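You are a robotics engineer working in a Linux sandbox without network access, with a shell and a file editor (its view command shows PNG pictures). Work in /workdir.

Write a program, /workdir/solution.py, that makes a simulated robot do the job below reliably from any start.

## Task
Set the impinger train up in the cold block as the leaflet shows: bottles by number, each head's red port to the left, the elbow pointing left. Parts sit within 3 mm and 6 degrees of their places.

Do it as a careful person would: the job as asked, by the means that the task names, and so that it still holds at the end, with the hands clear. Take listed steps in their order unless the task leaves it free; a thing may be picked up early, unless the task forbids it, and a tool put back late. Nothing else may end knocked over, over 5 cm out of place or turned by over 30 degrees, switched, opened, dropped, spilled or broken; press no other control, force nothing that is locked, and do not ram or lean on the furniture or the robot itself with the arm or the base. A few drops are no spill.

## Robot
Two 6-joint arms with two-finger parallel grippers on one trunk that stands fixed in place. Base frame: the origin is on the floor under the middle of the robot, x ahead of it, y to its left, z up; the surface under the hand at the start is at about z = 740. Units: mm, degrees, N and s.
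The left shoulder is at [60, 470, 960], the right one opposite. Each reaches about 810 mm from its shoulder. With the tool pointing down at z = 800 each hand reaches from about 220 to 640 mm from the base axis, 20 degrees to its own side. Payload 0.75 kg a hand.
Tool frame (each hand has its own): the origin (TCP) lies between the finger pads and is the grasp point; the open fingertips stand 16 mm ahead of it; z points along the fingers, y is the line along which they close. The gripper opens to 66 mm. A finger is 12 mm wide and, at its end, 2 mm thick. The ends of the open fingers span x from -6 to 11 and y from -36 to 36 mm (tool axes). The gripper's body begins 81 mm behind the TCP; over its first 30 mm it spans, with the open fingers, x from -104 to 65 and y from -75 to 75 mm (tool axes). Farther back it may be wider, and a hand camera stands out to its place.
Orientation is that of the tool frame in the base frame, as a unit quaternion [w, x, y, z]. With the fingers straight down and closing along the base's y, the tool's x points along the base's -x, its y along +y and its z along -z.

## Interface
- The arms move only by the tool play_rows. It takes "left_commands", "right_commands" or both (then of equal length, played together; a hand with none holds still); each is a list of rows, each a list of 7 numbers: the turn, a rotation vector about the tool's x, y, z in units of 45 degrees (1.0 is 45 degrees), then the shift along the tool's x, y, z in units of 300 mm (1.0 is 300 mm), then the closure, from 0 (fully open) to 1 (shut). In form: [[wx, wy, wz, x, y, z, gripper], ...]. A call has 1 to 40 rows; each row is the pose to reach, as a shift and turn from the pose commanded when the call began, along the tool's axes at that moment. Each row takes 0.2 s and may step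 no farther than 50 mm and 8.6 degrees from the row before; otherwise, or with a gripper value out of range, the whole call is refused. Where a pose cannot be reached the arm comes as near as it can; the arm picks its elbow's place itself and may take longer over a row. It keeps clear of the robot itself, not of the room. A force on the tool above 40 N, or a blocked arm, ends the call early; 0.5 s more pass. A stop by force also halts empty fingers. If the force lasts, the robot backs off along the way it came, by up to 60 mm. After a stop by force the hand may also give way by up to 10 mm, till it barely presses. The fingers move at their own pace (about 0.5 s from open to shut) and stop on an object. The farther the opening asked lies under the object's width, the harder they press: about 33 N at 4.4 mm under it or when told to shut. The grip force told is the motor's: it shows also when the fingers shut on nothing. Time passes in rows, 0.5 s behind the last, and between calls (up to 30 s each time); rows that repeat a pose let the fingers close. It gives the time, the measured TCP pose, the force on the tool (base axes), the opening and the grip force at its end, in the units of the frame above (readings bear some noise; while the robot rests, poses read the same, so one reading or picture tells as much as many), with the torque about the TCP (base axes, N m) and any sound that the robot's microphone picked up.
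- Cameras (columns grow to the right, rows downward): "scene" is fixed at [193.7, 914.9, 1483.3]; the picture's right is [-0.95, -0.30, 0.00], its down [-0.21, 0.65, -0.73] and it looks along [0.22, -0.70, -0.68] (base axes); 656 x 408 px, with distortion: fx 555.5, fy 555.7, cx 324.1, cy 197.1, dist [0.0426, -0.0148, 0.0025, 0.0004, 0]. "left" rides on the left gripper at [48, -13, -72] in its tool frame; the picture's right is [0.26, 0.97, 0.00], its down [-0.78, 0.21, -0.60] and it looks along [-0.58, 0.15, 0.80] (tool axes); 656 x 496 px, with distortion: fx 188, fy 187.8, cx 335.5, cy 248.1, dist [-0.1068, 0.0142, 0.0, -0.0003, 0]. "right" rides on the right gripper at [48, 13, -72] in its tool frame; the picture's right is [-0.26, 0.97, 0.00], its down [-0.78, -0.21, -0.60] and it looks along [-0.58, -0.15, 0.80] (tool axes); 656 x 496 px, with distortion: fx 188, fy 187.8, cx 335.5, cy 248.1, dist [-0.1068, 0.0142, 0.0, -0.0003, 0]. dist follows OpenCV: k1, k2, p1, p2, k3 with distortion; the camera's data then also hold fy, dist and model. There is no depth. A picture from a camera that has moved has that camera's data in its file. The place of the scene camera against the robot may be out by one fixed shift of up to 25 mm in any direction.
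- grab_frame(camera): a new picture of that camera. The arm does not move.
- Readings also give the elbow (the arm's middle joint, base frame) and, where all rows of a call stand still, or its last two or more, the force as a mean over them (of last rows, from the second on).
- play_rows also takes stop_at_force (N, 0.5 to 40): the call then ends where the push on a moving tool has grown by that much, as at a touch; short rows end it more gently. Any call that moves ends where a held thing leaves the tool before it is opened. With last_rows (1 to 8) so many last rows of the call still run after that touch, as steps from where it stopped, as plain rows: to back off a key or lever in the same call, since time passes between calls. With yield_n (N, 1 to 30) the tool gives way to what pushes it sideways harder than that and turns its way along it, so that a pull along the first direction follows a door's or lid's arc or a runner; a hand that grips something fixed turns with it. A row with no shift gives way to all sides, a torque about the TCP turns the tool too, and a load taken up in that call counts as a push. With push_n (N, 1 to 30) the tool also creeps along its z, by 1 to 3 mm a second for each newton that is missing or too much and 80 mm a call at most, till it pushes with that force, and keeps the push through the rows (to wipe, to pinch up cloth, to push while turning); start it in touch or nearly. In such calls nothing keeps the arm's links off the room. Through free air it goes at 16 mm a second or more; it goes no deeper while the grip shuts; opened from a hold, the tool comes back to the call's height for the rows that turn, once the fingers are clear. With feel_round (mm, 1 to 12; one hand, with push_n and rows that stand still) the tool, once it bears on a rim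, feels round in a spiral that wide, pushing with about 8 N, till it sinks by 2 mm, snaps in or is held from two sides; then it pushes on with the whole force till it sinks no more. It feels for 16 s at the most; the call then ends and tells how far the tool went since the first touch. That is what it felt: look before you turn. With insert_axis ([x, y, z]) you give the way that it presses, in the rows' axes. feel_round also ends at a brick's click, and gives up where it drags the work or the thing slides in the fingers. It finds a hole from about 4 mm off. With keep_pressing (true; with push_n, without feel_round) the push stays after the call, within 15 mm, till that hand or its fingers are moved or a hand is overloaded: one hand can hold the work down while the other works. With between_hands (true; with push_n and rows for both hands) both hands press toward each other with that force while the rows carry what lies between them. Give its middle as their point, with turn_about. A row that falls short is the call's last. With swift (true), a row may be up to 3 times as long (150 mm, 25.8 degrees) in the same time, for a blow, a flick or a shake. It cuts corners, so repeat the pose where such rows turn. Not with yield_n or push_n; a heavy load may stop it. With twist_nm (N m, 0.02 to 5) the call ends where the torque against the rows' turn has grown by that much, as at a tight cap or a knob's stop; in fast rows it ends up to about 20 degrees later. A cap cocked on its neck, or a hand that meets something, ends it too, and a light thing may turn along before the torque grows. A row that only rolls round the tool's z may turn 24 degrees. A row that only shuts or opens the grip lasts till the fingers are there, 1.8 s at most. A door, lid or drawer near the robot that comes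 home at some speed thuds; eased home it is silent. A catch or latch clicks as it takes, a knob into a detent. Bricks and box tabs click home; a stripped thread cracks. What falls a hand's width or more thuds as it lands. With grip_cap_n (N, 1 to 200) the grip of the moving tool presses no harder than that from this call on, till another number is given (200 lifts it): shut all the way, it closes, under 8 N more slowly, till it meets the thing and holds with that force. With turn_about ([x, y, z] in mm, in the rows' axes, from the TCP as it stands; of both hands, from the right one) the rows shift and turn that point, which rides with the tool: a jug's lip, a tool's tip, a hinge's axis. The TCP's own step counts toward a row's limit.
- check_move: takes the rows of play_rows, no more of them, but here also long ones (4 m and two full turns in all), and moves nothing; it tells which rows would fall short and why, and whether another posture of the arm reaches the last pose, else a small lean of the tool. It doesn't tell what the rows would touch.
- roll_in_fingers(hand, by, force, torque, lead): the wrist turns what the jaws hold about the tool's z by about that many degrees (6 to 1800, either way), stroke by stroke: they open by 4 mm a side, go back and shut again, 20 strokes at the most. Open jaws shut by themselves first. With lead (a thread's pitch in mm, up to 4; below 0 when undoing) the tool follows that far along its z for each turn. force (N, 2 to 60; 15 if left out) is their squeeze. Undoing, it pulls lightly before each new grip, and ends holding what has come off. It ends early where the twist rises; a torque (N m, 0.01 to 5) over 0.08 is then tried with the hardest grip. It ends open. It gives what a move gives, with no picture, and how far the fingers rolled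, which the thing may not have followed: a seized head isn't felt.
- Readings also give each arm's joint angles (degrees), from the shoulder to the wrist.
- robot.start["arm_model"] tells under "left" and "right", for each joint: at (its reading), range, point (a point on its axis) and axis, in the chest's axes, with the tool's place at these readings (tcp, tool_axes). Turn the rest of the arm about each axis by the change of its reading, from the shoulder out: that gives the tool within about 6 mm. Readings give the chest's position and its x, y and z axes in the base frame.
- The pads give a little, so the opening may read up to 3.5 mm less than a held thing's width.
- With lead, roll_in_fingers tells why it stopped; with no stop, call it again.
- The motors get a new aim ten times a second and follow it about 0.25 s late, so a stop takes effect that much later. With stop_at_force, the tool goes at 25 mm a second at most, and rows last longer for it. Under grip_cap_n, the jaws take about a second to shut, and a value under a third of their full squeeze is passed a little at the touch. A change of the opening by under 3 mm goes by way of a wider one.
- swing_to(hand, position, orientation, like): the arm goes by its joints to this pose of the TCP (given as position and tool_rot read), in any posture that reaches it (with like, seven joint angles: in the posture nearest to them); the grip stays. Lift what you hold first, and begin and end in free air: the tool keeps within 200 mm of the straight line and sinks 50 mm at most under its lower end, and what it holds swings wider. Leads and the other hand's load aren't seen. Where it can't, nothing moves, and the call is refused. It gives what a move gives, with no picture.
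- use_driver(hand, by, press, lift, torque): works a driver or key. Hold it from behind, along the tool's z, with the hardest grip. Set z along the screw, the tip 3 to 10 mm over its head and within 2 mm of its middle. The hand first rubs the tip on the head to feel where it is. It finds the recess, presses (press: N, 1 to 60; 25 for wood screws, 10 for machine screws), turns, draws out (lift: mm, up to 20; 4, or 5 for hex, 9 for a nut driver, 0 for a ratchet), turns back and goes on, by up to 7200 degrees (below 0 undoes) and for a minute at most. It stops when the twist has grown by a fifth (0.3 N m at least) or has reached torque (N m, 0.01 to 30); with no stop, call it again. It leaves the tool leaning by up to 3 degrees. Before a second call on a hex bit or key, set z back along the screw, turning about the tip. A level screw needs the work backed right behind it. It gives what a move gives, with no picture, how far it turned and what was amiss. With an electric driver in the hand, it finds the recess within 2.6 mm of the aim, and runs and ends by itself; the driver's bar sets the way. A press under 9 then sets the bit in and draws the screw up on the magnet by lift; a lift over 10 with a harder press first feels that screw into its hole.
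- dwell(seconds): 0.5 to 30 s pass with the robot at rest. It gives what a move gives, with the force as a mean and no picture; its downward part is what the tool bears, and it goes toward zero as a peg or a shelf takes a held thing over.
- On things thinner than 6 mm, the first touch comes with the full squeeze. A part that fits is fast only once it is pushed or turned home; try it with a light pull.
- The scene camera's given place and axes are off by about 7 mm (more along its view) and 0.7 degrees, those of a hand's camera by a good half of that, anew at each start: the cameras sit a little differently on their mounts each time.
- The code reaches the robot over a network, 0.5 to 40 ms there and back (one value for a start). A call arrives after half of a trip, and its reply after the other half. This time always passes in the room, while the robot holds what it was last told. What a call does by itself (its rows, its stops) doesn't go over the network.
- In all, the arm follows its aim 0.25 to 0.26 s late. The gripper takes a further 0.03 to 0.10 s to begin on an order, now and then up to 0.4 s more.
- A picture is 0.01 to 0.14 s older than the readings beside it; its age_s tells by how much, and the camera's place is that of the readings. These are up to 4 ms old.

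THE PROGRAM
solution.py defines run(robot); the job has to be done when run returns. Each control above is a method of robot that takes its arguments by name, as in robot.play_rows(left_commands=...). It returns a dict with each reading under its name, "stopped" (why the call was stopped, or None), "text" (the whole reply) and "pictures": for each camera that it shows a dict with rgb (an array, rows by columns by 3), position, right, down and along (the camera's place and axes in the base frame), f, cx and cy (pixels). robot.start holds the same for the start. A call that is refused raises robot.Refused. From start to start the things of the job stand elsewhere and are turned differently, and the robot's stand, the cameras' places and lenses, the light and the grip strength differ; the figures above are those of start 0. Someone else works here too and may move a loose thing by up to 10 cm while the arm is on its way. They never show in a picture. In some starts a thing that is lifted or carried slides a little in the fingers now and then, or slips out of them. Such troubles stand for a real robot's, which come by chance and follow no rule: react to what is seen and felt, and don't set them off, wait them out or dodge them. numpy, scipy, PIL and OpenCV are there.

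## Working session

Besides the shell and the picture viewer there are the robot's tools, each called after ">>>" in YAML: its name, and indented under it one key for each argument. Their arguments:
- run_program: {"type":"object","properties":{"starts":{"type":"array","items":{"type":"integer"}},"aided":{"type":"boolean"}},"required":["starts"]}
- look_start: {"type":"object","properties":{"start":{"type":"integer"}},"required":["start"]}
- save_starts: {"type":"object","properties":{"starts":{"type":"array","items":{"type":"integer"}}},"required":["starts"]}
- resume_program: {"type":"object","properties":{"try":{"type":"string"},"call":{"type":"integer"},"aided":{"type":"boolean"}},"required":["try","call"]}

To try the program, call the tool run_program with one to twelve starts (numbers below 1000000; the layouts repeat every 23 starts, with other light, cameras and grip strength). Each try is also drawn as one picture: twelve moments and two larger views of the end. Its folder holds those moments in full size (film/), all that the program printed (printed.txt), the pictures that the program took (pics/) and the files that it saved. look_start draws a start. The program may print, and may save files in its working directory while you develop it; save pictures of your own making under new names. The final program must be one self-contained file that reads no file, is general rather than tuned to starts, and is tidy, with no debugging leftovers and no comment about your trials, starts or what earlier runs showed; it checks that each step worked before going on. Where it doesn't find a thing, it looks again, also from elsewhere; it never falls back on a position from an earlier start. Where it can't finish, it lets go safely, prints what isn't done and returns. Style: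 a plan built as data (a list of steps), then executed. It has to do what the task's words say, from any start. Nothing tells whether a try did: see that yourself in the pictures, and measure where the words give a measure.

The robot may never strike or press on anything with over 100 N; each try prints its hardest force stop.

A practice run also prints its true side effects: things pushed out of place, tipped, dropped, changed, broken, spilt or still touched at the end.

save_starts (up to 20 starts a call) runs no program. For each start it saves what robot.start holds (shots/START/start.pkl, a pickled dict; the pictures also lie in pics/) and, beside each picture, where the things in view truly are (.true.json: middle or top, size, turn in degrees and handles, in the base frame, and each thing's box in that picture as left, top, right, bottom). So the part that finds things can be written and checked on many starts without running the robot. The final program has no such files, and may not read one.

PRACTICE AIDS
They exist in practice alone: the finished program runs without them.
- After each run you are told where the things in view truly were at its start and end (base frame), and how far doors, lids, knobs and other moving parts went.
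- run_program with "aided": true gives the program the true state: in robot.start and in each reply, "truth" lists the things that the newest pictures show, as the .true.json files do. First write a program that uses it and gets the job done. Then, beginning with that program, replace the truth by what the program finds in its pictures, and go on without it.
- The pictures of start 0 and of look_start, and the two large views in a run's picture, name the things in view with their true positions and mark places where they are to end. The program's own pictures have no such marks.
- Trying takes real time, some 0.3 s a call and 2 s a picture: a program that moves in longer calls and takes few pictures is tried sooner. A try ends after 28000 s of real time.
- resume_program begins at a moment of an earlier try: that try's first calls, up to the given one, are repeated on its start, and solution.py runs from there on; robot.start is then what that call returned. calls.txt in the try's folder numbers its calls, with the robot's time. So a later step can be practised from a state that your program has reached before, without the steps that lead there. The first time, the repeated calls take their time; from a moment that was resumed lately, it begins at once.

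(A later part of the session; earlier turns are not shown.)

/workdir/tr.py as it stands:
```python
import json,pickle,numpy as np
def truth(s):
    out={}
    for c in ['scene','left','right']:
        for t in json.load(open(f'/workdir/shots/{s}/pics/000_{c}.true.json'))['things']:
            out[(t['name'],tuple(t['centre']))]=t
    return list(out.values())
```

View /workdir/v/a.png

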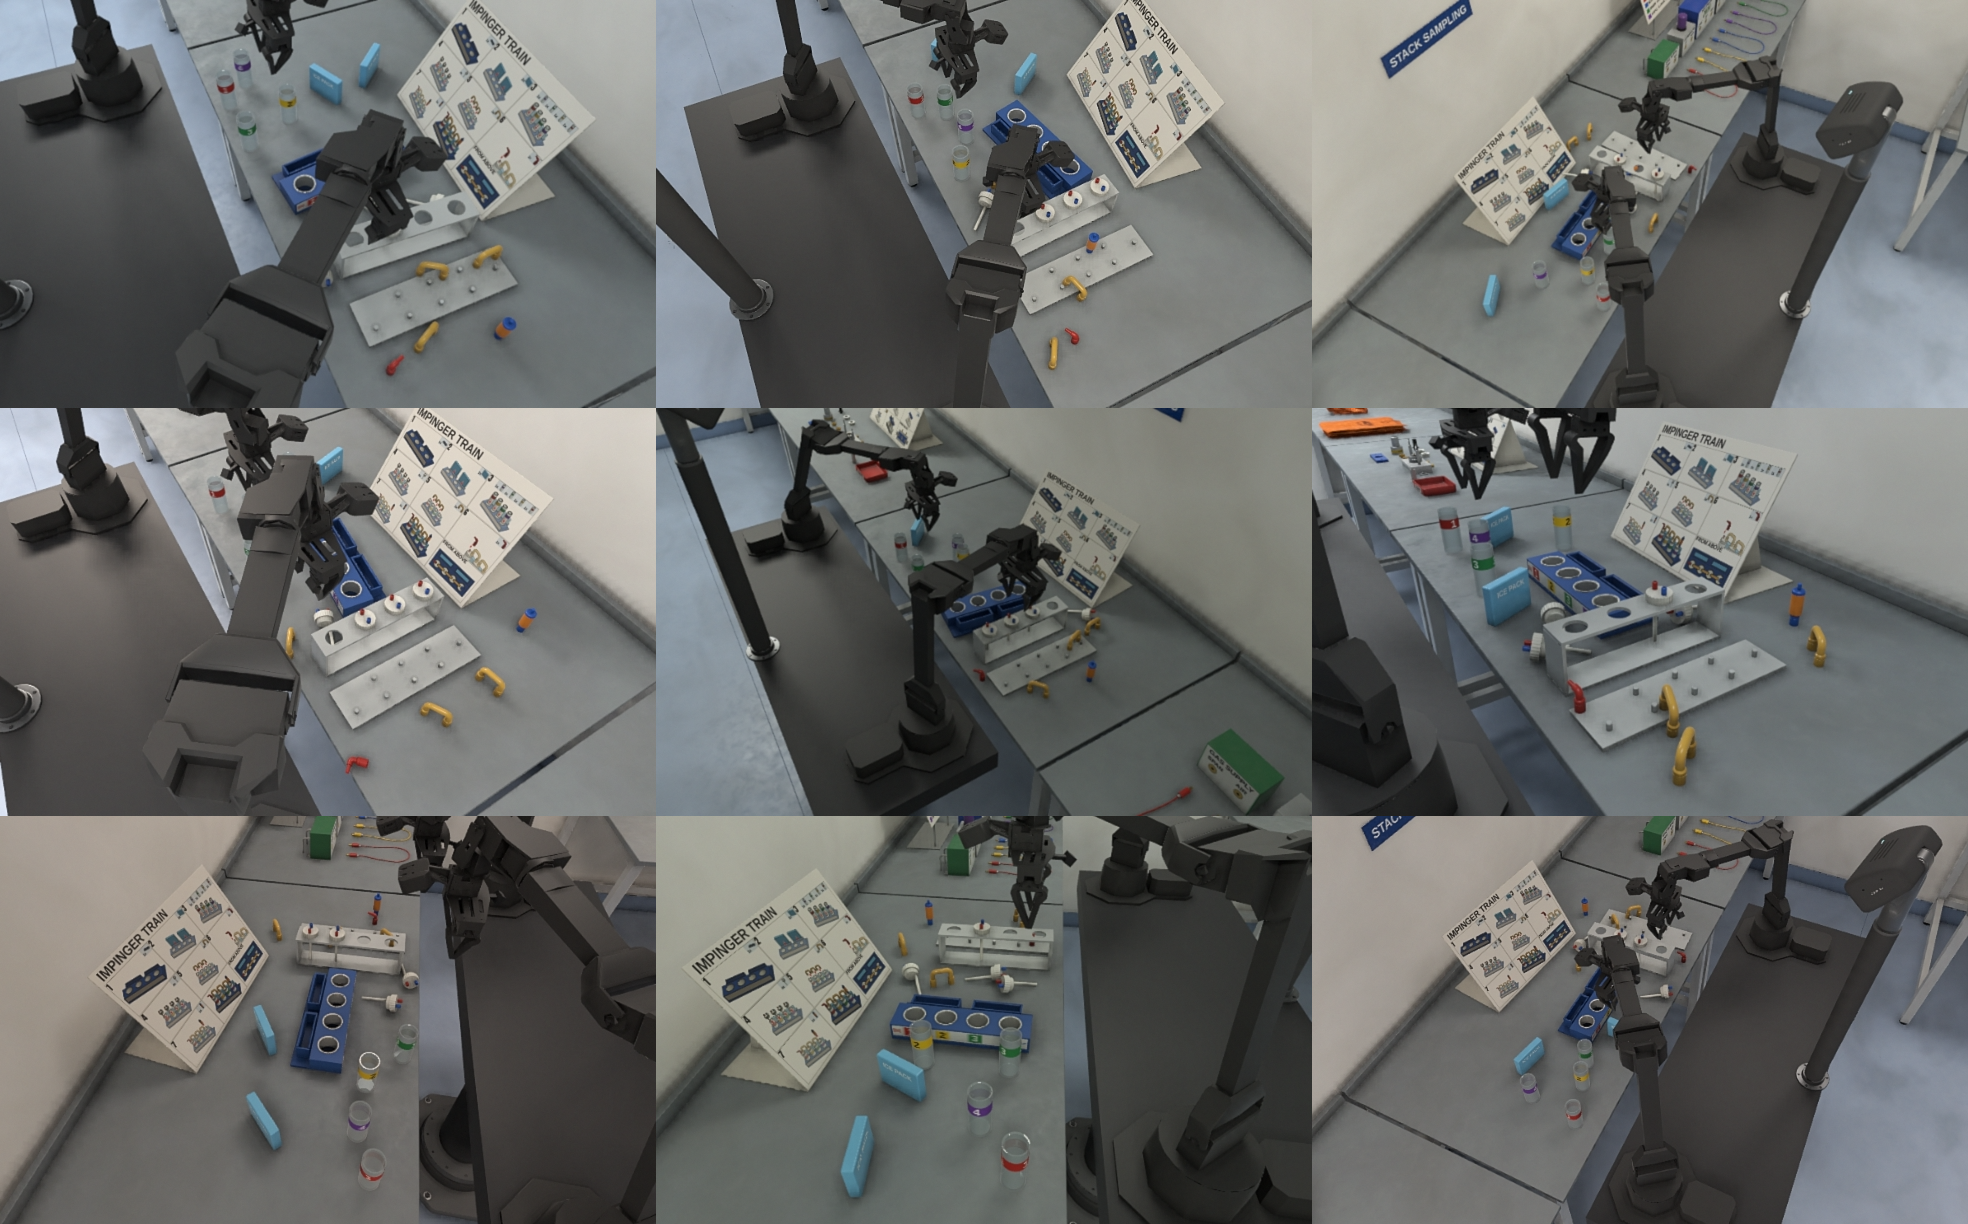

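View /workdir/runs/003_start21/pics/000_scene.png

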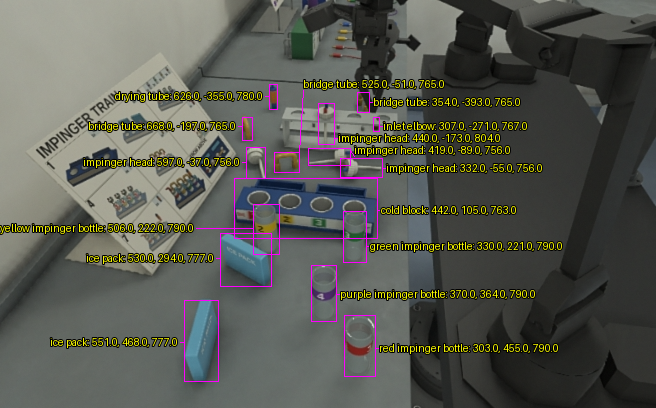

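```bash
cd /workdir; ls -R runs | head -30; python3 -c "
from tr import *
for s in range(23):
    T=truth(s)
    print(s,' '.join('%s(%d,%d)'%(t['name'][:3],*t['centre'][:2]) for t in T if 'bottle' in t['name']))
print(set(k for s in range(23) for t in truth(s) for k in t))
"; which gcc g++ cc; pip list 2>/dev/null
```

```text
runs:
003_start21

runs/003_start21:
pics

runs/003_start21/pics:
000_left.json
000_left.png
000_right.json
000_right.png
000_scene.json
000_scene.png
0 red(336,455) yel(466,435) gre(338,361) pur(505,575)
1 red(361,436) yel(545,384) gre(472,361) pur(443,491)
2 red(277,315) yel(476,331) gre(314,145) pur(405,449)
3 red(321,398) yel(414,324) gre(324,307) pur(443,401)
4 red(286,237) yel(456,279) gre(370,183) pur(571,465)
5 red(351,469) yel(484,347) gre(345,307) pur(575,347)
6 red(373,337) yel(479,328) gre(399,438) pur(469,488)
7 red(285,488) yel(353,366) gre(280,370) pur(510,544)
8 red(355,432) yel(381,207) gre(340,313) pur(437,295)
9 red(420,275) yel(433,100) gre(395,185) pur(561,354)
10 red(275,381) yel(367,347) gre(304,202) pur(281,464)
11 red(395,417) yel(578,180) gre(376,183) pur(473,348)
12 red(308,409) yel(432,302) gre(311,255) pur(373,469)
13 red(317,401) yel(339,157) gre(386,362) pur(399,259)
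14 red(304,217) yel(393,162) gre(387,31) pur(513,241)
15 red(335,410) yel(388,305) gre(330,168) pur(553,406)
16 red(297,496) yel(448,379) gre(279,341) pur(312,409)
17 red(333,285) yel(490,120) gre(331,144) pur(504,182)
18 red(419,465) yel(498,223) gre(414,255) pur(510,371)
19 red(362,351) yel(584,225) gre(349,92) pur(391,230)
20 red(363,384) yel(387,184) gre(309,94) pur(395,297)
21 red(303,455) yel(506,222) gre(330,221) pur(370,364)
22 red(345,364) yel(384,251) gre(410,180) pur(496,348)
{'box', 'foot_top_z', 'size', 'yaw', 'centre', 'tilt', 'name'}which: no gcc in (/usr/local/sbin:/usr/local/bin:/usr/sbin:/usr/bin:/sbin:/bin)
which: no g++ in (/usr/local/sbin:/usr/local/bin:/usr/sbin:/usr/bin:/sbin:/bin)
which: no cc in (/usr/local/sbin:/usr/local/bin:/usr/sbin:/usr/bin:/sbin:/bin)
```

```bash
cd /workdir; cat > cam.py <<'E'
import numpy as np, cv2, json, pickle
def load(path):
    d=json.load(open(path+'.json')); d['rgb']=cv2.imread(path+'.png')[:,:,::-1].copy(); return d
def Rc(p): return np.array([p['right'],p['down'],p['along']],float).T
def K(p): return np.array([[p['f'],0,p['cx']],[0,p.get('fy',p['f']),p['cy']],[0,0,1.]])
def ray(p,uv):
    u=cv2.undistortPoints(np.array(uv,float).reshape(-1,1,2),K(p),np.array(p['dist'],float)).reshape(-1,2)
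    return np.c_[u,np.ones(len(u))]@Rc(p).T
def onz(p,uv,z):
    r=ray(p,uv); o=np.array(p['position']); return o+r*((z-o[2])/r[:,2])[:,None]
E
python3 -c "
from cam import *
p=load('shots/0/pics/000_scene')
print(onz(p,[(117,248),(234,119)],740))
print(onz(p,[(0,95),(153,0)],940))
"
cat > solution.py <<'E'
import numpy as np, time, pickle
from scipy.spatial.transform import Rotation as Rot
def R_of(q): return Rot.from_quat([q[1],q[2],q[3],q[0]]).as_matrix()
def quat(R):
    q=Rot.from_matrix(R).as_quat(); return [float(q[3]),float(q[0]),float(q[1]),float(q[2])]
DOWN=np.diag([-1.,1,-1])
def ori(yaw=0,pitch=0,roll=0):
    return Rot.from_euler('z',yaw,degrees=True).as_matrix()@Rot.from_euler('y',-pitch,degrees=True).as_matrix()@Rot.from_euler('x',roll,degrees=True).as_matrix()@DOWN
def run(robot):
    st=dict(robot.start)
    def move(h,p,R,g=0):
        p0=np.array(st[h+'_position']);R0=R_of(st[h+'_tool_rot'])
        d=R0.T@(np.array(p,float)-p0); w=Rot.from_matrix(R0.T@R).as_rotvec(degrees=True)
        n=int(max(np.linalg.norm(d)/40,np.linalg.norm(w)/8,1))+1
        rows=[list(w*k/n/45)+list(d*k/n/300)+[g] for k in range(1,n+1)]
        t=time.time()
        r=robot.play_rows(**{h+'_commands':rows})
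        print('move',h,p,'->',r[h+'_position'],r['stopped'],list(r['pictures']),round(time.time()-t,2),r['t'],r[h+'_contact_force'])
        st.update(r); return r
    def pic(c):
        t=time.time(); r=robot.grab_frame(camera=c); print('pic',c,list(r['pictures']),round(time.time()-t,2),list(r.keys()))
    r=move('right',[300,-400,1050],ori(0))
    print(r['text'])
    move('left',[560,270,1000],ori(0,25)); pic('left')
    move('left',[680,270,960],ori(0,15)); pic('left')
    move('left',[700,200,930],ori(0,5)); pic('left')
    move('left',[700,270,930],ori(0,5)); pic('left')
    move('left',[690,160,880],ori(0,5)); pic('left')
    move('left',[690,260,880],ori(0,5)); pic('left')
    move('left',[690,360,880],ori(0,5)); pic('left')
    move('left',[450,260,950],ori(0,0)); pic('left')
    move('left',[450,230,860],ori(0,0)); pic('left');pic('scene')
    print(robot.check_move(left_commands=[[0,0,0,0,0,0.1,0],[0,0,0,-2,0,0,0]])['text'])
E
```

```text
[[748.09990847 389.00126187 740.        ]
 [716.2309614  -40.01502397 740.        ]]
[[ 998.77418445  275.50215325  940.        ]
 [ 950.57201762 -162.64301442  940.        ]]
```

>>> run_program:
  starts: [0]
  aided: true

```text
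start 0: the program ran to its end; ended at 12 s after 21 calls; force stops 0; side effects: none; picture: runs/004_start0/film.png
truly, at the start (base frame, mm): cold block middle [512.0, 228.0, 763.0], turned -99.0 degrees; red impinger bottle middle [336.0, 455.0, 790.0], turned -123.0 degrees; yellow impinger bottle middle [466.0, 435.0, 790.0], turned -124.0 degrees; green impinger bottle middle [338.0, 361.0, 790.0], turned -171.0 degrees; purple impinger bottle middle [505.0, 575.0, 790.0], turned -113.0 degrees; impinger head middle [357.0, 22.0, 756.0], turned -106.0 degrees; impinger head middle [420.0, -29.0, 804.0], turned -87.0 degrees; impinger head middle [494.0, -25.0, 804.0], turned -87.0 degrees; impinger head middle [609.0, 82.0, 756.0], turned -77.0 degrees; bridge tube middle [369.0, -253.0, 765.0], turned 153.0 degrees; bridge tube middle [531.0, -173.0, 773.0], turned -90.0 degrees; bridge tube middle [634.0, -307.0, 765.0], turned 158.0 degrees; inlet elbow middle [300.0, -191.0, 759.0], turned 34.0 degrees; drying tube middle [528.0, -273.0, 780.0], turned 135.0 degrees; ice pack middle [354.0, 227.0, 777.0], turned 127.0 degrees; ice pack middle [556.0, 477.0, 777.0], turned -142.0 degrees
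truly, at the end (base frame, mm): cold block middle [512.0, 228.0, 763.0], turned -99.0 degrees; red impinger bottle middle [336.0, 455.0, 790.0], turned -123.0 degrees; yellow impinger bottle middle [466.0, 435.0, 790.0], turned -124.0 degrees; green impinger bottle middle [338.0, 361.0, 790.0], turned -171.0 degrees; purple impinger bottle middle [505.0, 575.0, 790.0], turned -113.0 degrees; impinger head middle [357.0, 22.0, 756.0], turned -106.0 degrees; impinger head middle [420.0, -29.0, 804.0], turned -87.0 degrees; impinger head middle [494.0, -25.0, 804.0], turned -87.0 degrees; impinger head middle [609.0, 82.0, 756.0], turned -77.0 degrees; bridge tube middle [369.0, -253.0, 765.0], turned 153.0 degrees; bridge tube middle [531.0, -173.0, 773.0], turned -90.0 degrees; bridge tube middle [634.0, -307.0, 765.0], turned 158.0 degrees; inlet elbow middle [300.0, -191.0, 759.0], turned 34.0 degrees; drying tube middle [528.0, -273.0, 780.0], turned 135.0 degrees; ice pack middle [354.0, 227.0, 777.0], turned 127.0 degrees; ice pack middle [556.0, 477.0, 777.0], turned -142.0 degrees
> [301.9, -395.7, 1048.2] None [] 0.94 2.5 [2.6, 0.8, 1.4]
t: 2.5
left_position: [375.9, 250.5, 1074.0]
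left_tool_rot: [-0.009, 0.001, 1.0, 0.005]
left_contact_force: [-0.4, 0.1, 0.6]
left_wrist_torque: [-0.02, -0.02, 0.01]
left_width: 66.3
left_finger_force: 0.0
left_joint angles: [34.8, 5.8, 0.0, 80.1, 0.1, 95.3, 34.6]
left_elbow: [131.5, 420.1, 1252.0]
right_position: [301.9, -395.7, 1048.2]
right_tool_rot: [-0.004, 0.001, 1.0, 0.007]
right_contact_force: [2.6, 0.8, 1.4]
right_wrist_torque: [0.0, -0.01, -0.07]
right_width: 65.9
right_finger_force: 0.0
right_joint angles: [16.4, -19.9, 0.0, 112.7, 0.9, 87.4, 16.4]
right_elbow: [14.8, -482.7, 1261.1]
right joints allow a turn about the tool's z of: [160.0, -190.0]
chest position: [0.1, -0.0, 960.0]
chest axes: [[1.0, 0.0, 0.0], [0.0, 1.0, 0.0], [0.0, 0.0, 1.0]]
move left [560, 270, 1000] -> [555.9, 267.8, 1000.9] None [] 0.53 4.1 [-4.4, 2.0, -1.5]
pic left ['left'] 0.83 ['stopped', 'text', 'taken', 'truth', 'pictures']
move left [680, 270, 960] -> [655.2, 268.2, 972.6] None [] 0.5 5.4 [-4.5, 2.8, -0.8]
pic left ['left'] 1.16 ['stopped', 'text', 'taken', 'truth', 'pictures']
move left [700, 200, 930] -> [654.6, 268.7, 968.4] None [] 0.29 6.2 [-3.7, 1.0, -0.9]
pic left ['left'] 0.61 ['stopped', 'text', 'taken', 'truth', 'pictures']
move left [700, 270, 930] -> [654.9, 268.1, 959.4] None [] 0.28 6.9 [0.8, -0.9, -1.3]
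pic left ['left'] 0.59 ['stopped', 'text', 'taken', 'truth', 'pictures']
move left [690, 160, 880] -> [654.4, 268.1, 963.9] None [] 0.29 7.7 [-2.6, 1.0, 0.7]
pic left ['left'] 0.62 ['stopped', 'text', 'taken', 'truth', 'pictures']
move left [690, 260, 880] -> [653.8, 266.7, 963.8] None [] 0.29 8.4 [-3.4, 0.9, -0.3]
pic left ['left'] 0.61 ['stopped', 'text', 'taken', 'truth', 'pictures']
move left [690, 360, 880] -> [660.4, 284.2, 951.8] None [] 0.37 9.1 [-0.1, 0.8, 1.1]
pic left ['left'] 0.58 ['stopped', 'text', 'taken', 'truth', 'pictures']
move left [450, 260, 950] -> [451.3, 261.1, 941.8] None [] 0.63 11.0 [5.0, -1.9, -0.3]
pic left ['left'] 0.84 ['stopped', 'text', 'taken', 'truth', 'pictures']
move left [450, 230, 860] -> [451.7, 232.2, 871.7] None [] 0.42 12.1 [0.6, -0.3, 1.1]
pic left ['left'] 0.68 ['stopped', 'text', 'taken', 'truth', 'pictures']
pic scene ['scene'] 0.53 ['stopped', 'text', 'taken', 'truth', 'pictures']
left hand would fall short: row 2 (row 2: joint 2 at its end (1 is at the shoulder); short by 439.0 mm and 0.0 degrees; no clear posture reaches the last pose from here)
```

```bash
cd /workdir; ls runs/004_start0 runs/004_start0/pics | tr '\n' ' '; cat runs/004_start0/calls.txt | head -8; python3 -c "
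import cv2,glob
fs=sorted(glob.glob('runs/004_start0/pics/*left.png'));print(fs)
im=cv2.imread(fs[4]); im=cv2.rotate(im,cv2.ROTATE_180)
cv2.imwrite('v/a.png',cv2.resize(im,None,fx=2,fy=2,interpolation=cv2.INTER_CUBIC))
"
```

```text
runs/004_start0: calls.txt film film.png pics printed.txt solution.py  runs/004_start0/pics: 000_left.json 000_left.png 000_right.json 000_right.png 000_scene.json 000_scene.png 003_left.json 003_left.png 006_left.json 006_left.png 008_left.json 008_left.png 010_left.json 010_left.png 012_left.json 012_left.png 014_left.json 014_left.png 016_left.json 016_left.png 019_left.json 019_left.png 021_left.json 021_left.png 022_scene.json 022_scene.png 1 2.5 s play_rows
2 4.1 s play_rows
3 4.1 s grab_frame
4 5.4 s play_rows
5 5.5 s grab_frame
6 6.2 s play_rows
7 6.2 s grab_frame
8 6.9 s play_rows
['runs/004_start0/pics/000_left.png', 'runs/004_start0/pics/003_left.png', 'runs/004_start0/pics/006_left.png', 'runs/004_start0/pics/008_left.png', 'runs/004_start0/pics/010_left.png', 'runs/004_start0/pics/012_left.png', 'runs/004_start0/pics/014_left.png', 'runs/004_start0/pics/016_left.png', 'runs/004_start0/pics/019_left.png', 'runs/004_start0/pics/021_left.png']
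```

View /workdir/v/a.png

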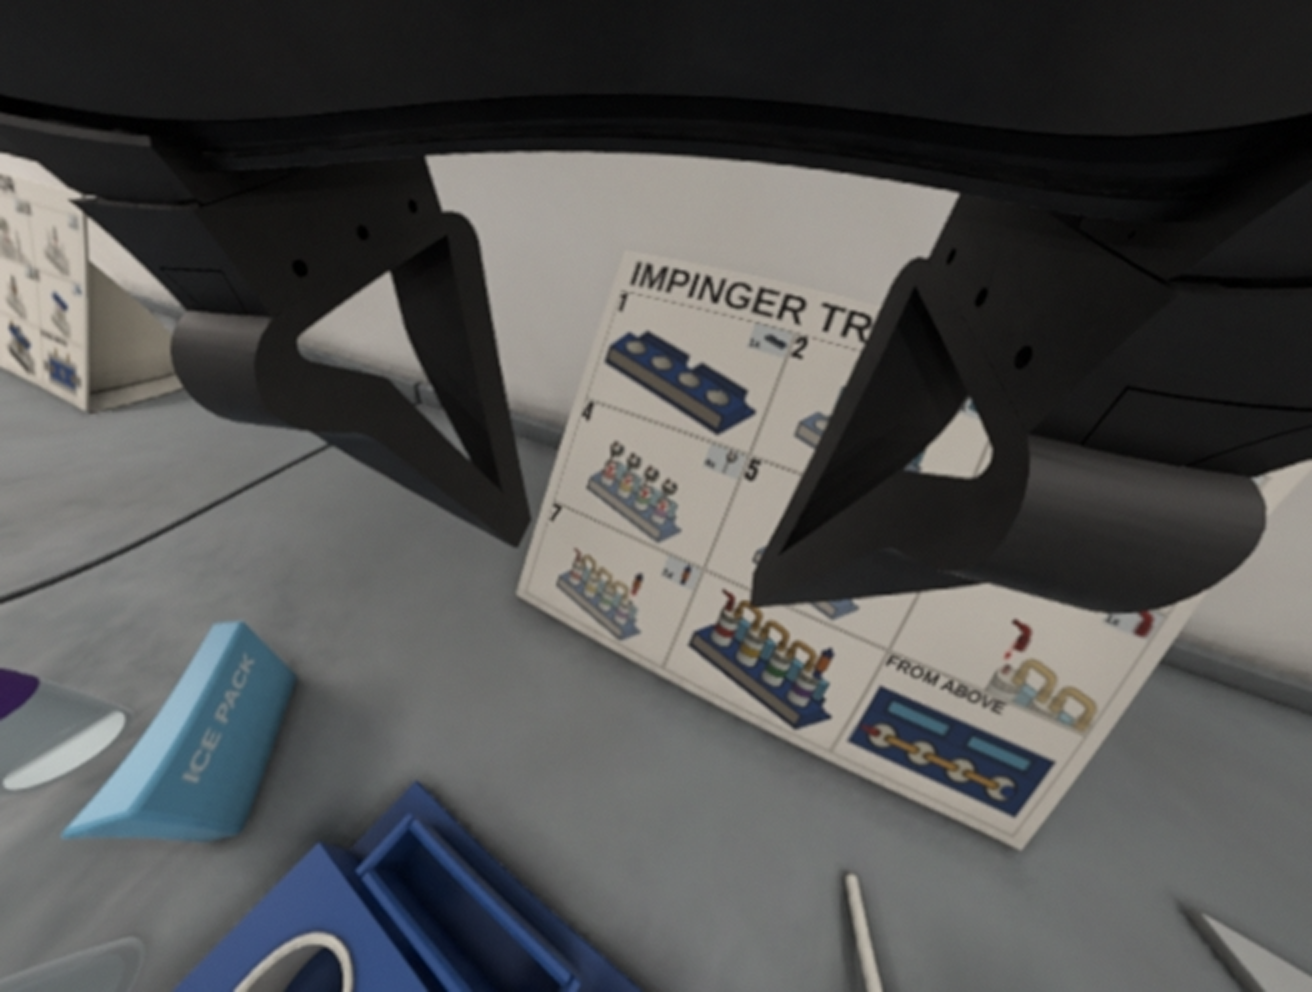

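```bash
cd /workdir; python3 -c "
import cv2,glob,numpy as np
a=[cv2.rotate(cv2.imread(f'runs/004_start0/pics/{n}_left.png'),cv2.ROTATE_180) for n in ['019','021']]
cv2.imwrite('v/a.png',cv2.resize(np.hstack(a),None,fx=1.4,fy=1.4,interpolation=cv2.INTER_CUBIC))
"
```

```text
(no output)
```

View /workdir/v/a.png

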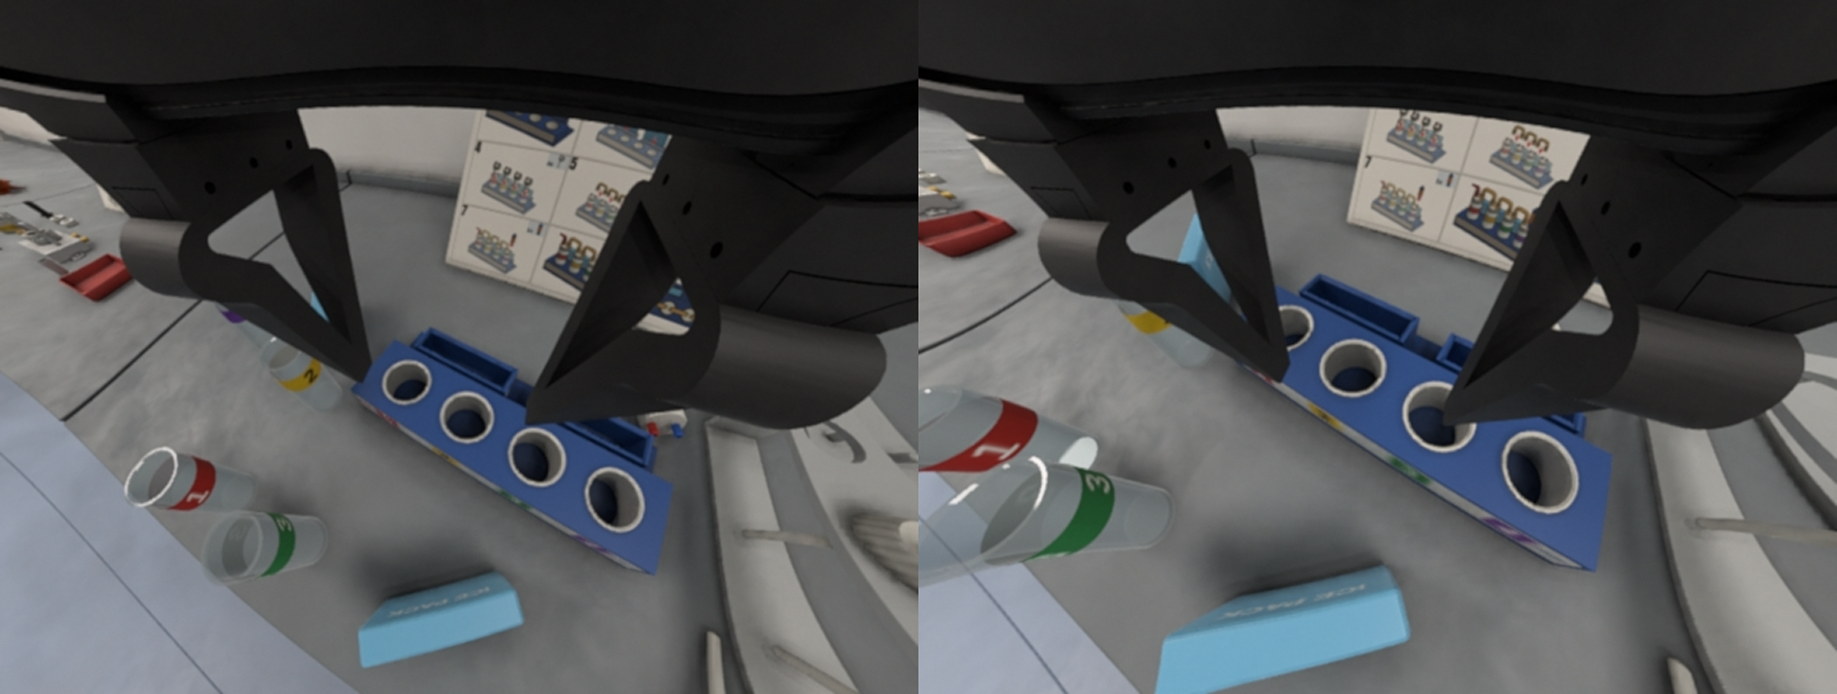

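```bash
cd /workdir
python3 -c "
import pickle,numpy as np
np.set_printoptions(suppress=True,precision=2)
from scipy.spatial.transform import Rotation as Rot
for s in [0,5,21]:
  d=pickle.load(open(f'shots/{s}/start.pkl','rb'))
  for h in ['left','right']:
    m=d['arm_model'][h]
    P=np.array(m['point']+[m['tcp']]);A=np.array(m['axis']);T=np.array(m['tool_axes']).T
    # bring to zero configuration
    for j in [6,5,4,3,1,0]:
        R=Rot.from_rotvec(-A[j]/np.linalg.norm(A[j])*m['at'][j],degrees=True).as_matrix()
        P[j+1:]=(P[j+1:]-P[j])@R.T+P[j];A[j+1:]=A[j+1:]@R.T;T=R@T
    if s==0: print(h);print(P);print(A);print(T)
    else: print(P[[3,5,7]].ravel())
"
```

```text
left
[[ 60.   470.   -48.  ]
 [ 60.   470.     0.  ]
 [ 60.   470.     0.  ]
 [119.57 470.06 299.99]
 [119.53 469.99 499.94]
 [119.51 470.02 600.  ]
 [119.5  469.99 704.83]
 [119.48 470.08 799.75]]
[[ 0.  0. -1.]
 [ 0.  1.  0.]
 [ 0.  0.  0.]
 [ 0.  1.  0.]
 [-0. -0. -1.]
 [ 0.  1. -0.]
 [-0. -0. -1.]]
[[ 1.  0. -0.]
 [-0.  1.  0.]
 [ 0. -0.  1.]]
right
[[  60.   -470.    -48.1 ]
 [  60.   -470.      0.  ]
 [  60.   -470.      0.  ]
 [ 119.52 -470.03  299.99]
 [ 119.49 -470.    500.02]
 [ 119.52 -470.05  600.01]
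 [ 119.51 -470.02  704.74]
 [ 119.45 -470.    799.76]]
[[ 0.  0.  1.]
 [-0.  1.  0.]
 [ 0.  0.  0.]
 [-0.  1.  0.]
 [-0. -0.  1.]
 [ 0.  1. -0.]
 [-0.  0.  1.]]
[[ 1. -0. -0.]
 [ 0.  1. -0.]
 [ 0.  0.  1.]]
[119.55 469.97 300.   119.52 470.02 600.03 119.47 470.   799.77]
[ 119.57 -469.94  299.99  119.55 -470.03  599.95  119.39 -470.08  799.69]
[119.62 470.03 299.97 119.61 470.02 599.98 119.58 470.02 799.73]
[ 119.5  -469.96  299.98  119.43 -469.97  600.06  119.37 -470.05  799.81]
```

```bash
cd /workdir; cat > base.py <<'E'
import numpy as np, time, pickle, cv2
from scipy.spatial.transform import Rotation as Rot
np.set_printoptions(suppress=True,precision=2,linewidth=170)
def R_of(q): return Rot.from_quat([q[1],q[2],q[3],q[0]]).as_matrix()
def quat(R):
    q=Rot.from_matrix(R).as_quat(); return [float(q[3]),float(q[0]),float(q[1]),float(q[2])]
def Rx(a):
    c,s=np.cos(np.radians(a)),np.sin(np.radians(a)); return np.array([[1,0,0],[0,c,-s],[0,s,c]])
def Ry(a):
    c,s=np.cos(np.radians(a)),np.sin(np.radians(a)); return np.array([[c,0,s],[0,1,0],[-s,0,c]])
def Rz(a):
    c,s=np.cos(np.radians(a)),np.sin(np.radians(a)); return np.array([[c,-s,0],[s,c,0],[0,0,1]])
def T_(R=None,p=(0,0,0)):
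    T=np.eye(4); T[:3,3]=p
    if R is not None: T[:3,:3]=R
    return T
inv=np.linalg.inv
DOWN=np.diag([-1.,1,-1])
def ori(yaw=0,pitch=0,roll=0): return Rz(yaw)@Ry(-pitch)@Rx(roll)@DOWN
SH={'left':np.array([60,470,960.]),'right':np.array([60,-470,960.])}
SG={'left':-1,'right':1}
LO=np.array([-175,-104,2,-175,-105,-175.]);HI=np.array([175,70,178,175,126,175.])
def frames(h,q):
    s=SG[h]; out=[]; T=T_(Rz(s*q[0]),SH[h]); out.append(T)
    for R,p in ((Ry(q[1]),(0,0,0)),(Ry(q[2]),(59.55,0,300)),(Rz(s*q[3]),(0,0,200)),(Ry(q[4]),(0,0,100)),(Rz(s*q[5]),(0,0,70)),(None,(0,0,129.75))):
        T=T@T_(R,p); out.append(T)
    return out
def fk(h,q): return frames(h,q)[-1]
def jac(h,q):
    F=frames(h,q); p=F[-1][:3,3]; J=np.zeros((6,6))
    for j in range(6):
        a=F[j][:3,1] if j in(1,2,4) else SG[h]*F[j][:3,2]
        J[:3,j]=np.cross(a,p-F[j][:3,3]); J[3:,j]=a
    return J
def ik(h,T,flip=False):
    s=SG[h]; w=T[:3,3]-199.75*T[:3,2]-SH[h]
    a=np.degrees(np.arctan2(w[1],w[0])); r=np.hypot(w[0],w[1]); d=np.linalg.norm(w); L=np.hypot(59.55,300); o=np.degrees(np.arctan2(59.55,300))
    if d>L+300: return None
    e=np.degrees(np.arccos((d*d-L*L-9e4)/(600*L)))
    q2=np.degrees(np.arctan2(r,w[2])-np.arctan2(300*np.sin(np.radians(e)),L+300*np.cos(np.radians(e))))-o; q3=e+o
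    M=(Rz(a)@Ry(q2+q3)).T@T[:3,:3]; g=-1 if flip else 1
    q5=g*np.degrees(np.arccos(np.clip(M[2,2],-1,1))); q4=np.degrees(np.arctan2(g*M[1,2],g*M[0,2])); q6=np.degrees(np.arctan2(g*M[2,1],-g*M[2,0]))
    return np.array([s*a,q2,q3,s*q4,q5,s*q6])
def joints(r,h): return np.array(r[h+'_joint angles'])[[0,1,3,4,5,6]]
def pose(r,h): return T_(R_of(r[h+'_tool_rot']),r[h+'_position'])
def rv(R): return Rot.from_matrix(R).as_rotvec(degrees=True)
def Rv(w): return Rot.from_rotvec(w,degrees=True).as_matrix()
class Dev:
    def __init__(s,robot):
        s.r=robot; s.st=dict(robot.start); s.cmd={h:pose(s.st,h) for h in SH}; s.g={h:0 for h in SH}; s.log=[]
    def note(s,kind,h,r,**k):
        s.st.update({a:b for a,b in r.items() if a!='pictures'})
        s.log.append(dict(kind=kind,h=h,cmd={a:b.copy() for a,b in s.cmd.items()},st=dict(s.st,pictures=r.get('pictures')),**k))
    def swing(s,h,T):
        q=ik(h,T); r=s.r.swing_to(hand=h,position=T[:3,3].tolist(),orientation=quat(T[:3,:3]),like=[q[0],q[1],0,*q[2:]]); s.cmd[h]=T.copy(); s.note('swing',h,r); return r
    def rows(s,h,Ts,g=None,**k):
        if g is not None: s.g[h]=g
        rows=[]
        for T in Ts:
            D=inv(s.cmd[h])@T; rows.append([*(rv(D[:3,:3])/45),*(D[:3,3]/300),s.g[h]])
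        r=s.r.play_rows(**{h+'_commands':[[float(x) for x in w] for w in rows]},**k); s.cmd[h]=Ts[-1].copy(); s.note('rows',h,r); return r
    def line(s,h,T,g=None,step=40,hold=0,**k):
        A=s.cmd[h]; w=rv(A[:3,:3].T@T[:3,:3]); d=T[:3,3]-A[:3,3]
        n=int(max(np.linalg.norm(d)/step,np.linalg.norm(w)/8))+1
        Ts=[T_(A[:3,:3]@Rv(w*i/n),A[:3,3]+d*i/n) for i in range(1,n+1)]+[T]*hold
        return s.rows(h,Ts,g,**k)
    def pic(s,c,tag=''):
        r=s.r.grab_frame(camera=c); s.note('pic',c,r,tag=tag); return r['pictures'][c]
    def save(s): pickle.dump(s.log,open('log.pkl','wb'))
E
cat > e2.py <<'E'
def run(robot):
    D=Dev(robot)
    try: body(D)
    finally: D.save()
def body(D):
    rng=np.random.default_rng(0)
    h='left'
    print(D.swing('right',T_(ori(20),[300,-400,1000]))['text'])
    D.swing(h,T_(ori(-30),[450,260,950]))
    # leaflet
    for p,pit in (([700,190,930],70),([720,100,850],55),([720,200,850],55),([700,300,850],55),([740,250,930],70),([740,120,930],70)):
        T=T_(ori(-8,pit),p); 
        if ik(h,T) is None: print('no',p); continue
        D.line(h,T); D.pic(h,'leaf')
    D.line(h,T_(ori(-30),[450,260,950]))
    # small steps
    T0=T_(ori(-30),[480,230,880]); D.line(h,T0)
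    for ax in range(3):
        for d in (2,4,6,10,14,12,10,6,2,-2,-6,0):
            T=T0.copy(); T[ax,3]+=d; D.line(h,T)
    for ax in range(3):
        for d in (1,2,4,3,2,0,-2,-4,0):
            T=T0.copy(); w=np.zeros(3); w[ax]=d; T[:3,:3]=T[:3,:3]@Rv(w); D.line(h,T)
    # block from many poses
    n=0
    while n<36:
        c=np.array([495,228,790])+rng.uniform(-1,1,3)*[30,90,0]
        R=ori(rng.uniform(-130,70),rng.uniform(-25,45),rng.uniform(-20,20))
        T=T_(R,c-R[:,2]*rng.uniform(100,200)); q=ik(h,T)
        if q is None or (q<LO+8).any() or (q>HI-8).any() or T[2,3]<890 or abs(q[3])>80: continue
        D.line(h,T); D.pic(h,'block'); n+=1
    D.line(h,T_(ori(0,0),[450,330,950]))
    for g in (0,.25,.5,.75,1):
        D.line(h,D.cmd[h],g=g,hold=3); D.pic(h,'grip'); D.pic('scene','grip')
E
cat base.py e2.py > solution.py
```

```text
(no output)
```

>>> run_program:
  starts: [0]

```text
start 0: the program ran to its end; ended at 146 s after 165 calls; force stops 0; side effects: none; picture: runs/005_start0/film.png
truly, at the start (base frame, mm): cold block middle [512.0, 228.0, 763.0], turned -99.0 degrees; red impinger bottle middle [336.0, 455.0, 790.0], turned -123.0 degrees; yellow impinger bottle middle [466.0, 435.0, 790.0], turned -124.0 degrees; green impinger bottle middle [338.0, 361.0, 790.0], turned -171.0 degrees; purple impinger bottle middle [505.0, 575.0, 790.0], turned -113.0 degrees; impinger head middle [357.0, 22.0, 756.0], turned -106.0 degrees; impinger head middle [420.0, -29.0, 804.0], turned -87.0 degrees; impinger head middle [494.0, -25.0, 804.0], turned -87.0 degrees; impinger head middle [609.0, 82.0, 756.0], turned -77.0 degrees; bridge tube middle [369.0, -253.0, 765.0], turned 153.0 degrees; bridge tube middle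 [531.0, -173.0, 773.0], turned -90.0 degrees; bridge tube middle [634.0, -307.0, 765.0], turned 158.0 degrees; inlet elbow middle [300.0, -191.0, 759.0], turned 34.0 degrees; drying tube middle [528.0, -273.0, 780.0], turned 135.0 degrees; ice pack middle [354.0, 227.0, 777.0], turned 127.0 degrees; ice pack middle [556.0, 477.0, 777.0], turned -142.0 degrees
truly, at the end (base frame, mm): cold block middle [512.0, 228.0, 763.0], turned -99.0 degrees; red impinger bottle middle [336.0, 455.0, 790.0], turned -123.0 degrees; yellow impinger bottle middle [466.0, 435.0, 790.0], turned -124.0 degrees; green impinger bottle middle [427.0, 318.0, 761.0], turned 13.0 degrees; purple impinger bottle middle [505.0, 575.0, 790.0], turned -113.0 degrees; impinger head middle [357.0, 22.0, 756.0], turned -106.0 degrees; impinger head middle [420.0, -29.0, 804.0], turned -87.0 degrees; impinger head middle [494.0, -25.0, 804.0], turned -87.0 degrees; impinger head middle [609.0, 82.0, 756.0], turned -77.0 degrees; bridge tube middle [369.0, -253.0, 765.0], turned 153.0 degrees; bridge tube middle [531.0, -173.0, 773.0], turned -90.0 degrees; bridge tube middle [634.0, -307.0, 765.0], turned 158.0 degrees; inlet elbow middle [300.0, -191.0, 759.0], turned 34.0 degrees; drying tube middle [528.0, -273.0, 780.0], turned 135.0 degrees; ice pack middle [388.0, 227.0, 750.0], turned 129.0 degrees; ice pack middle [556.0, 477.0, 777.0], turned -142.0 degrees
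t: 2.2
left_position: [375.8, 250.4, 1074.0]
left_tool_rot: [-0.009, 0.001, 1.0, 0.005]
left_contact_force: [-0.4, 0.1, 0.6]
left_wrist_torque: [-0.02, -0.02, 0.01]
left_width: 66.3
left_finger_force: 0.0
left_joint angles: [34.8, 5.8, 0.0, 80.1, 0.1, 95.3, 34.6]
left_elbow: [131.5, 420.1, 1252.0]
right_position: [299.4, -398.1, 995.9]
right_tool_rot: [-0.01, -0.173, 0.985, -0.002]
right_contact_force: [2.6, 1.3, 1.0]
right_wrist_torque: [-0.01, 0.06, -0.07]
right_width: 65.9
right_finger_force: 0.0
right_joint angles: [16.7, -18.4, 0.0, 121.5, 0.0, 78.0, -3.2]
right_elbow: [21.8, -480.7, 1262.1]
chest position: [0.1, -0.0, 960.0]
chest axes: [[1.0, 0.0, 0.0], [0.0, 1.0, 0.0], [0.0, 0.0, 1.0]]
no [720, 100, 850]
```

```bash
cd /workdir; cat > a1.py <<'E'
from base import *
import cam
L=pickle.load(open('runs/005_start0/log.pkl','rb'))
ims=[]
for e in L:
    if e.get('tag')=='leaf':
        p=e['st']['pictures']['left']
        # rectilinear view toward the leaflet
        n=np.array([np.cos(.6)*np.cos(-.07),np.cos(.6)*np.sin(-.07),-np.sin(.6)]); r=np.cross(n,[0,0,1]); r/=np.linalg.norm(r); d=np.cross(n,r)
        u,v=np.meshgrid(np.linspace(-1.3,1.3,900),np.linspace(-.9,1.1,690))
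        X=(n+u[...,None]*r+v[...,None]*d)@cam.Rc(p)
        uv=cv2.projectPoints(X.reshape(-1,3),np.zeros(3),np.zeros(3),cam.K(p),np.array(p['dist'],float))[0].reshape(690,900,2).astype(np.float32)
        ims.append(cv2.remap(p['rgb'][:,:,::-1],uv[...,0],uv[...,1],cv2.INTER_CUBIC))
cv2.imwrite('v/a.png',np.vstack([np.hstack(ims[1:3]),np.hstack(ims[3:5])]))
h='left'
k=0
for i,e in enumerate(L):
    if e['kind']=='pic' or e['h']!=h: continue
    k+=1
    q=joints(e['st'],h); qc=ik(h,e['cmd'][h]); T=pose(e['st'],h)
    if 8<k<46 or k%6==0:print(k,(e['cmd'][h][:3,3]),T[:3,3]-e['cmd'][h][:3,3],'dq',ik(h,T)-qc,'fk',np.round(np.linalg.norm(fk(h,q)[:3,3]-T[:3,3]),1),e['st'][h+'_contact_force'])
E
python3 a1.py
```

```text
6 [740. 120. 930.] [ -2.9   1.6 -17.7] dq [-0.09  0.27  1.78  0.17 -0.46  0.09] fk 0.3 [-5.6, 3.5, 1.7]
9 [482. 230. 880.] [-3.8  4.7 -8.4] dq [-0.27  0.5   0.87  0.01  0.05 -0.18] fk 0.5 [-5.2, 2.7, 0.1]
10 [484. 230. 880.] [-4.   3.4 -9.3] dq [-0.11  0.57  0.92 -0.02 -0.19 -0.12] fk 0.5 [-4.0, 2.9, 0.8]
11 [486. 230. 880.] [-5.5  3.1 -9.3] dq [ 0.01  0.35  1.3  -0.02 -0.35 -0.  ] fk 0.4 [-4.4, 2.8, 0.5]
12 [490. 230. 880.] [-5.6  1.2 -9. ] dq [ 0.22  0.4   1.14 -0.05 -0.35  0.11] fk 0.3 [-5.2, 2.0, -0.2]
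13 [494. 230. 880.] [-6.7  0.2 -9.2] dq [ 0.37  0.39  1.2  -0.02 -0.28  0.25] fk 0.1 [-5.2, 2.6, 0.4]
14 [492. 230. 880.] [-4.  -0.1 -9.1] dq [ 0.26  0.79  0.48 -0.05 -0.07  0.15] fk 0.4 [0.2, -0.4, 1.1]
15 [490. 230. 880.] [ -3.1   0.6 -11.7] dq [ 0.14  1.07  0.52 -0.05 -0.39  0.03] fk 0.3 [3.3, -2.1, 0.3]
16 [486. 230. 880.] [ -2.1   2.4 -15.5] dq [-0.12  1.75  0.12 -0.02 -0.1  -0.24] fk 0.4 [4.2, -2.0, 0.5]
17 [482. 230. 880.] [ -2.    4.3 -17.6] dq [-0.34  1.91  0.3   0.04 -0.21 -0.27] fk 0.2 [6.0, -3.7, -0.5]
18 [478. 230. 880.] [ -1.9   3.7 -17.4] dq [-0.24  2.    0.14 -0.07 -0.11 -0.24] fk 0.3 [5.7, -2.5, -1.1]
19 [474. 230. 880.] [ -1.8   4.5 -17. ] dq [-0.37  1.83  0.37  0.02 -0.31 -0.4 ] fk 0.4 [4.7, -2.7, -1.2]
20 [480. 230. 880.] [ -6.1   3.8 -12.9] dq [-0.03  0.8   1.29 -0.01 -0.31 -0.04] fk 0.2 [-2.5, 1.5, -0.4]
21 [480. 232. 880.] [ -5.4   1.2 -12.5] dq [ 0.22  0.97  0.9  -0.07 -0.32  0.23] fk 0.7 [0.6, -1.6, 0.0]
22 [480. 234. 880.] [ -5.1  -0.3 -12.4] dq [ 0.36  1.15  0.58 -0.07 -0.17  0.26] fk 0.7 [1.3, -1.5, -0.8]
23 [480. 236. 880.] [ -3.9  -0.3 -12.5] dq [ 0.24  1.33  0.28  0.04 -0.09  0.1 ] fk 0.4 [4.3, -2.2, 0.1]
24 [480. 240. 880.] [ -4.5  -0.4 -15.2] dq [ 0.32  1.62  0.36 -0.03 -0.2   0.2 ] fk 0.6 [5.0, -2.8, -1.3]
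25 [480. 244. 880.] [ -4.2  -0.3 -16.4] dq [ 0.28  1.83  0.26 -0.02 -0.2   0.16] fk 0.5 [6.1, -3.2, -1.4]
26 [480. 242. 880.] [ -4.3   1.8 -16.3] dq [ 0.06  1.62  0.59 -0.02 -0.32 -0.06] fk 0.9 [1.1, -1.9, -1.4]
27 [480. 240. 880.] [ -4.3   3.8 -16.2] dq [-0.15  1.44  0.89 -0.02 -0.44 -0.27] fk 1.0 [2.0, -0.4, -0.7]
28 [480. 236. 880.] [ -4.8   5.9 -15.5] dq [-0.34  1.11  1.3  -0.01 -0.52 -0.35] fk 0.5 [-1.8, 1.0, -0.5]
29 [480. 232. 880.] [ -3.9   6.5 -12.7] dq [-0.46  0.73  1.36  0.03 -0.57 -0.38] fk 0.5 [-3.8, 2.5, 0.2]
30 [480. 228. 880.] [ -4.3   5.3 -10.2] dq [-0.28  0.36  1.49 -0.05 -0.65 -0.28] fk 0.4 [-5.5, 1.8, 0.1]
31 [480. 224. 880.] [-3.4  5.4 -8.6] dq [-0.35  0.43  1.03 -0.01 -0.15 -0.36] fk 0.8 [-4.2, 3.2, 0.4]
32 [480. 230. 880.] [-2.9 -1.  -9.7] dq [ 0.27  0.96  0.33  0.02 -0.35  0.13] fk 0.6 [2.4, -1.6, 0.5]
33 [480. 230. 882.] [ -3.8  -0.5 -12. ] dq [ 0.29  1.1   0.57 -0.04 -0.47  0.18] fk 0.6 [1.1, -0.5, -0.3]
34 [480. 230. 884.] [ -4.8   0.2 -13.9] dq [ 0.29  1.24  0.71 -0.06 -0.4   0.18] fk 0.5 [0.6, -0.2, -0.6]
35 [480. 230. 886.] [ -5.6   0.7 -15.8] dq [ 0.25  1.42  0.81  0.03 -0.33  0.11] fk 0.4 [0.8, -1.4, -1.0]
36 [480. 230. 890.] [ -7.2   1.7 -19.4] dq [ 0.24  1.62  1.2   0.04 -0.46  0.06] fk 0.4 [0.1, -1.2, -1.4]
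37 [480. 230. 894.] [ -8.1   2.1 -21.7] dq [ 0.26  1.82  1.34  0.02 -0.43  0.09] fk 0.4 [-0.1, 0.7, -2.6]
38 [480. 230. 892.] [ -7.6   1.8 -19.3] dq [ 0.27  1.69  1.07 -0.02 -0.14  0.12] fk 0.4 [-1.5, -0.2, -2.7]
39 [480. 230. 890.] [ -6.2   1.  -17.2] dq [ 0.26  1.61  0.77  0.01 -0.12  0.13] fk 0.4 [1.3, -0.4, -1.3]
40 [480. 230. 886.] [ -4.5   0.2 -13.3] dq [ 0.32  1.25  0.57 -0.18 -0.24  0.25] fk 0.3 [1.4, -0.7, -1.1]
41 [480. 230. 882.] [ -4.   -0.2 -11. ] dq [ 0.31  1.05  0.44 -0.13 -0.16  0.22] fk 0.6 [2.9, -2.6, 0.3]
42 [480. 230. 878.] [-3.5 -0.3 -8.6] dq [ 0.29  0.67  0.61 -0.13 -0.42  0.21] fk 0.3 [2.3, -1.6, 0.1]
43 [480. 230. 874.] [-2.4 -0.9 -5. ] dq [ 0.26  0.47  0.21 -0.08 -0.07  0.17] fk 0.4 [0.2, -0.4, 1.1]
44 [480. 230. 880.] [ -4.5   0.2 -11.3] dq [ 0.29  0.97  0.65 -0.13 -0.29  0.21] fk 0.3 [0.1, -0.5, 0.4]
45 [480. 230. 880.] [ -7.    0.6 -10.9] dq [ 0.46  0.89  0.72 -0.28  0.32  0.28] fk 0.6 [-3.3, 1.3, -0.7]
48 [480. 230. 880.] [ -4.1   2.9 -10.5] dq [-0.19  0.76  0.86  0.31 -0.23 -0.73] fk 0.3 [-1.5, 1.5, -0.3]
54 [480. 230. 880.] [-6.5  1.  -8.2] dq [ 0.27  0.35  1.1   0.04 -0.09  0.12] fk 0.3 [-4.8, 3.1, -0.6]
60 [480. 230. 880.] [ -3.2  -0.3 -17.4] dq [ 0.25  2.29 -0.39 -0.07  0.35  0.  ] fk 0.3 [3.8, -3.0, -0.9]
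66 [480. 230. 880.] [-5.8  1.1 -8.8] dq [ 0.22  0.69  0.64  0.04  0.32 -0.04] fk 0.4 [-2.7, 1.2, 0.1]
72 [515.29 279.17 920.73] [ -4.99   0.33 -10.33] dq [ 0.25  0.55  0.94 -0.56 -0.28  0.36] fk 0.6 [-5.4, -0.2, 0.7]
78 [534.3  317.89 896.76] [ -8.7    2.91 -18.66] dq [ 0.07  0.78  2.38 -0.55 -1.07  0.11] fk 0.3 [7.2, -1.0, -0.4]
84 [433.14 241.74 924.56] [-20.14 145.86 -23.76] dq [ -1.42   8.18 -16.73 -73.71  43.2  -80.28] fk 0.2 [3.5, -2.3, -0.9]
90 [507.5  194.88 897.25] [-124.1   173.02  -23.35] dq [ -21.16  -53.48  118.98 -148.84  -66.42   10.77] fk 0.5 [-3.5, 1.7, 32.1]
96 [545.22 259.48 960.35] [-201.32   34.72 -106.15] dq [  32.87  -50.38  123.45 -114.66  -80.4    55.47] fk 0.3 [1.0, -0.6, 2.1]
102 [404.52 168.73 942.35] [ -61.02  127.47 -144.35] dq [ -11.85   31.21   48.11 -140.43   47.32   44.36] fk 0.3 [2.0, -0.4, 2.0]
108 [450. 330. 950.] [-52.7 -50.1   1.4] dq [ 35.11 -10.25  43.7  -96.   -16.02  33.85] fk 0.5 [2.2, -2.1, -0.8]
```

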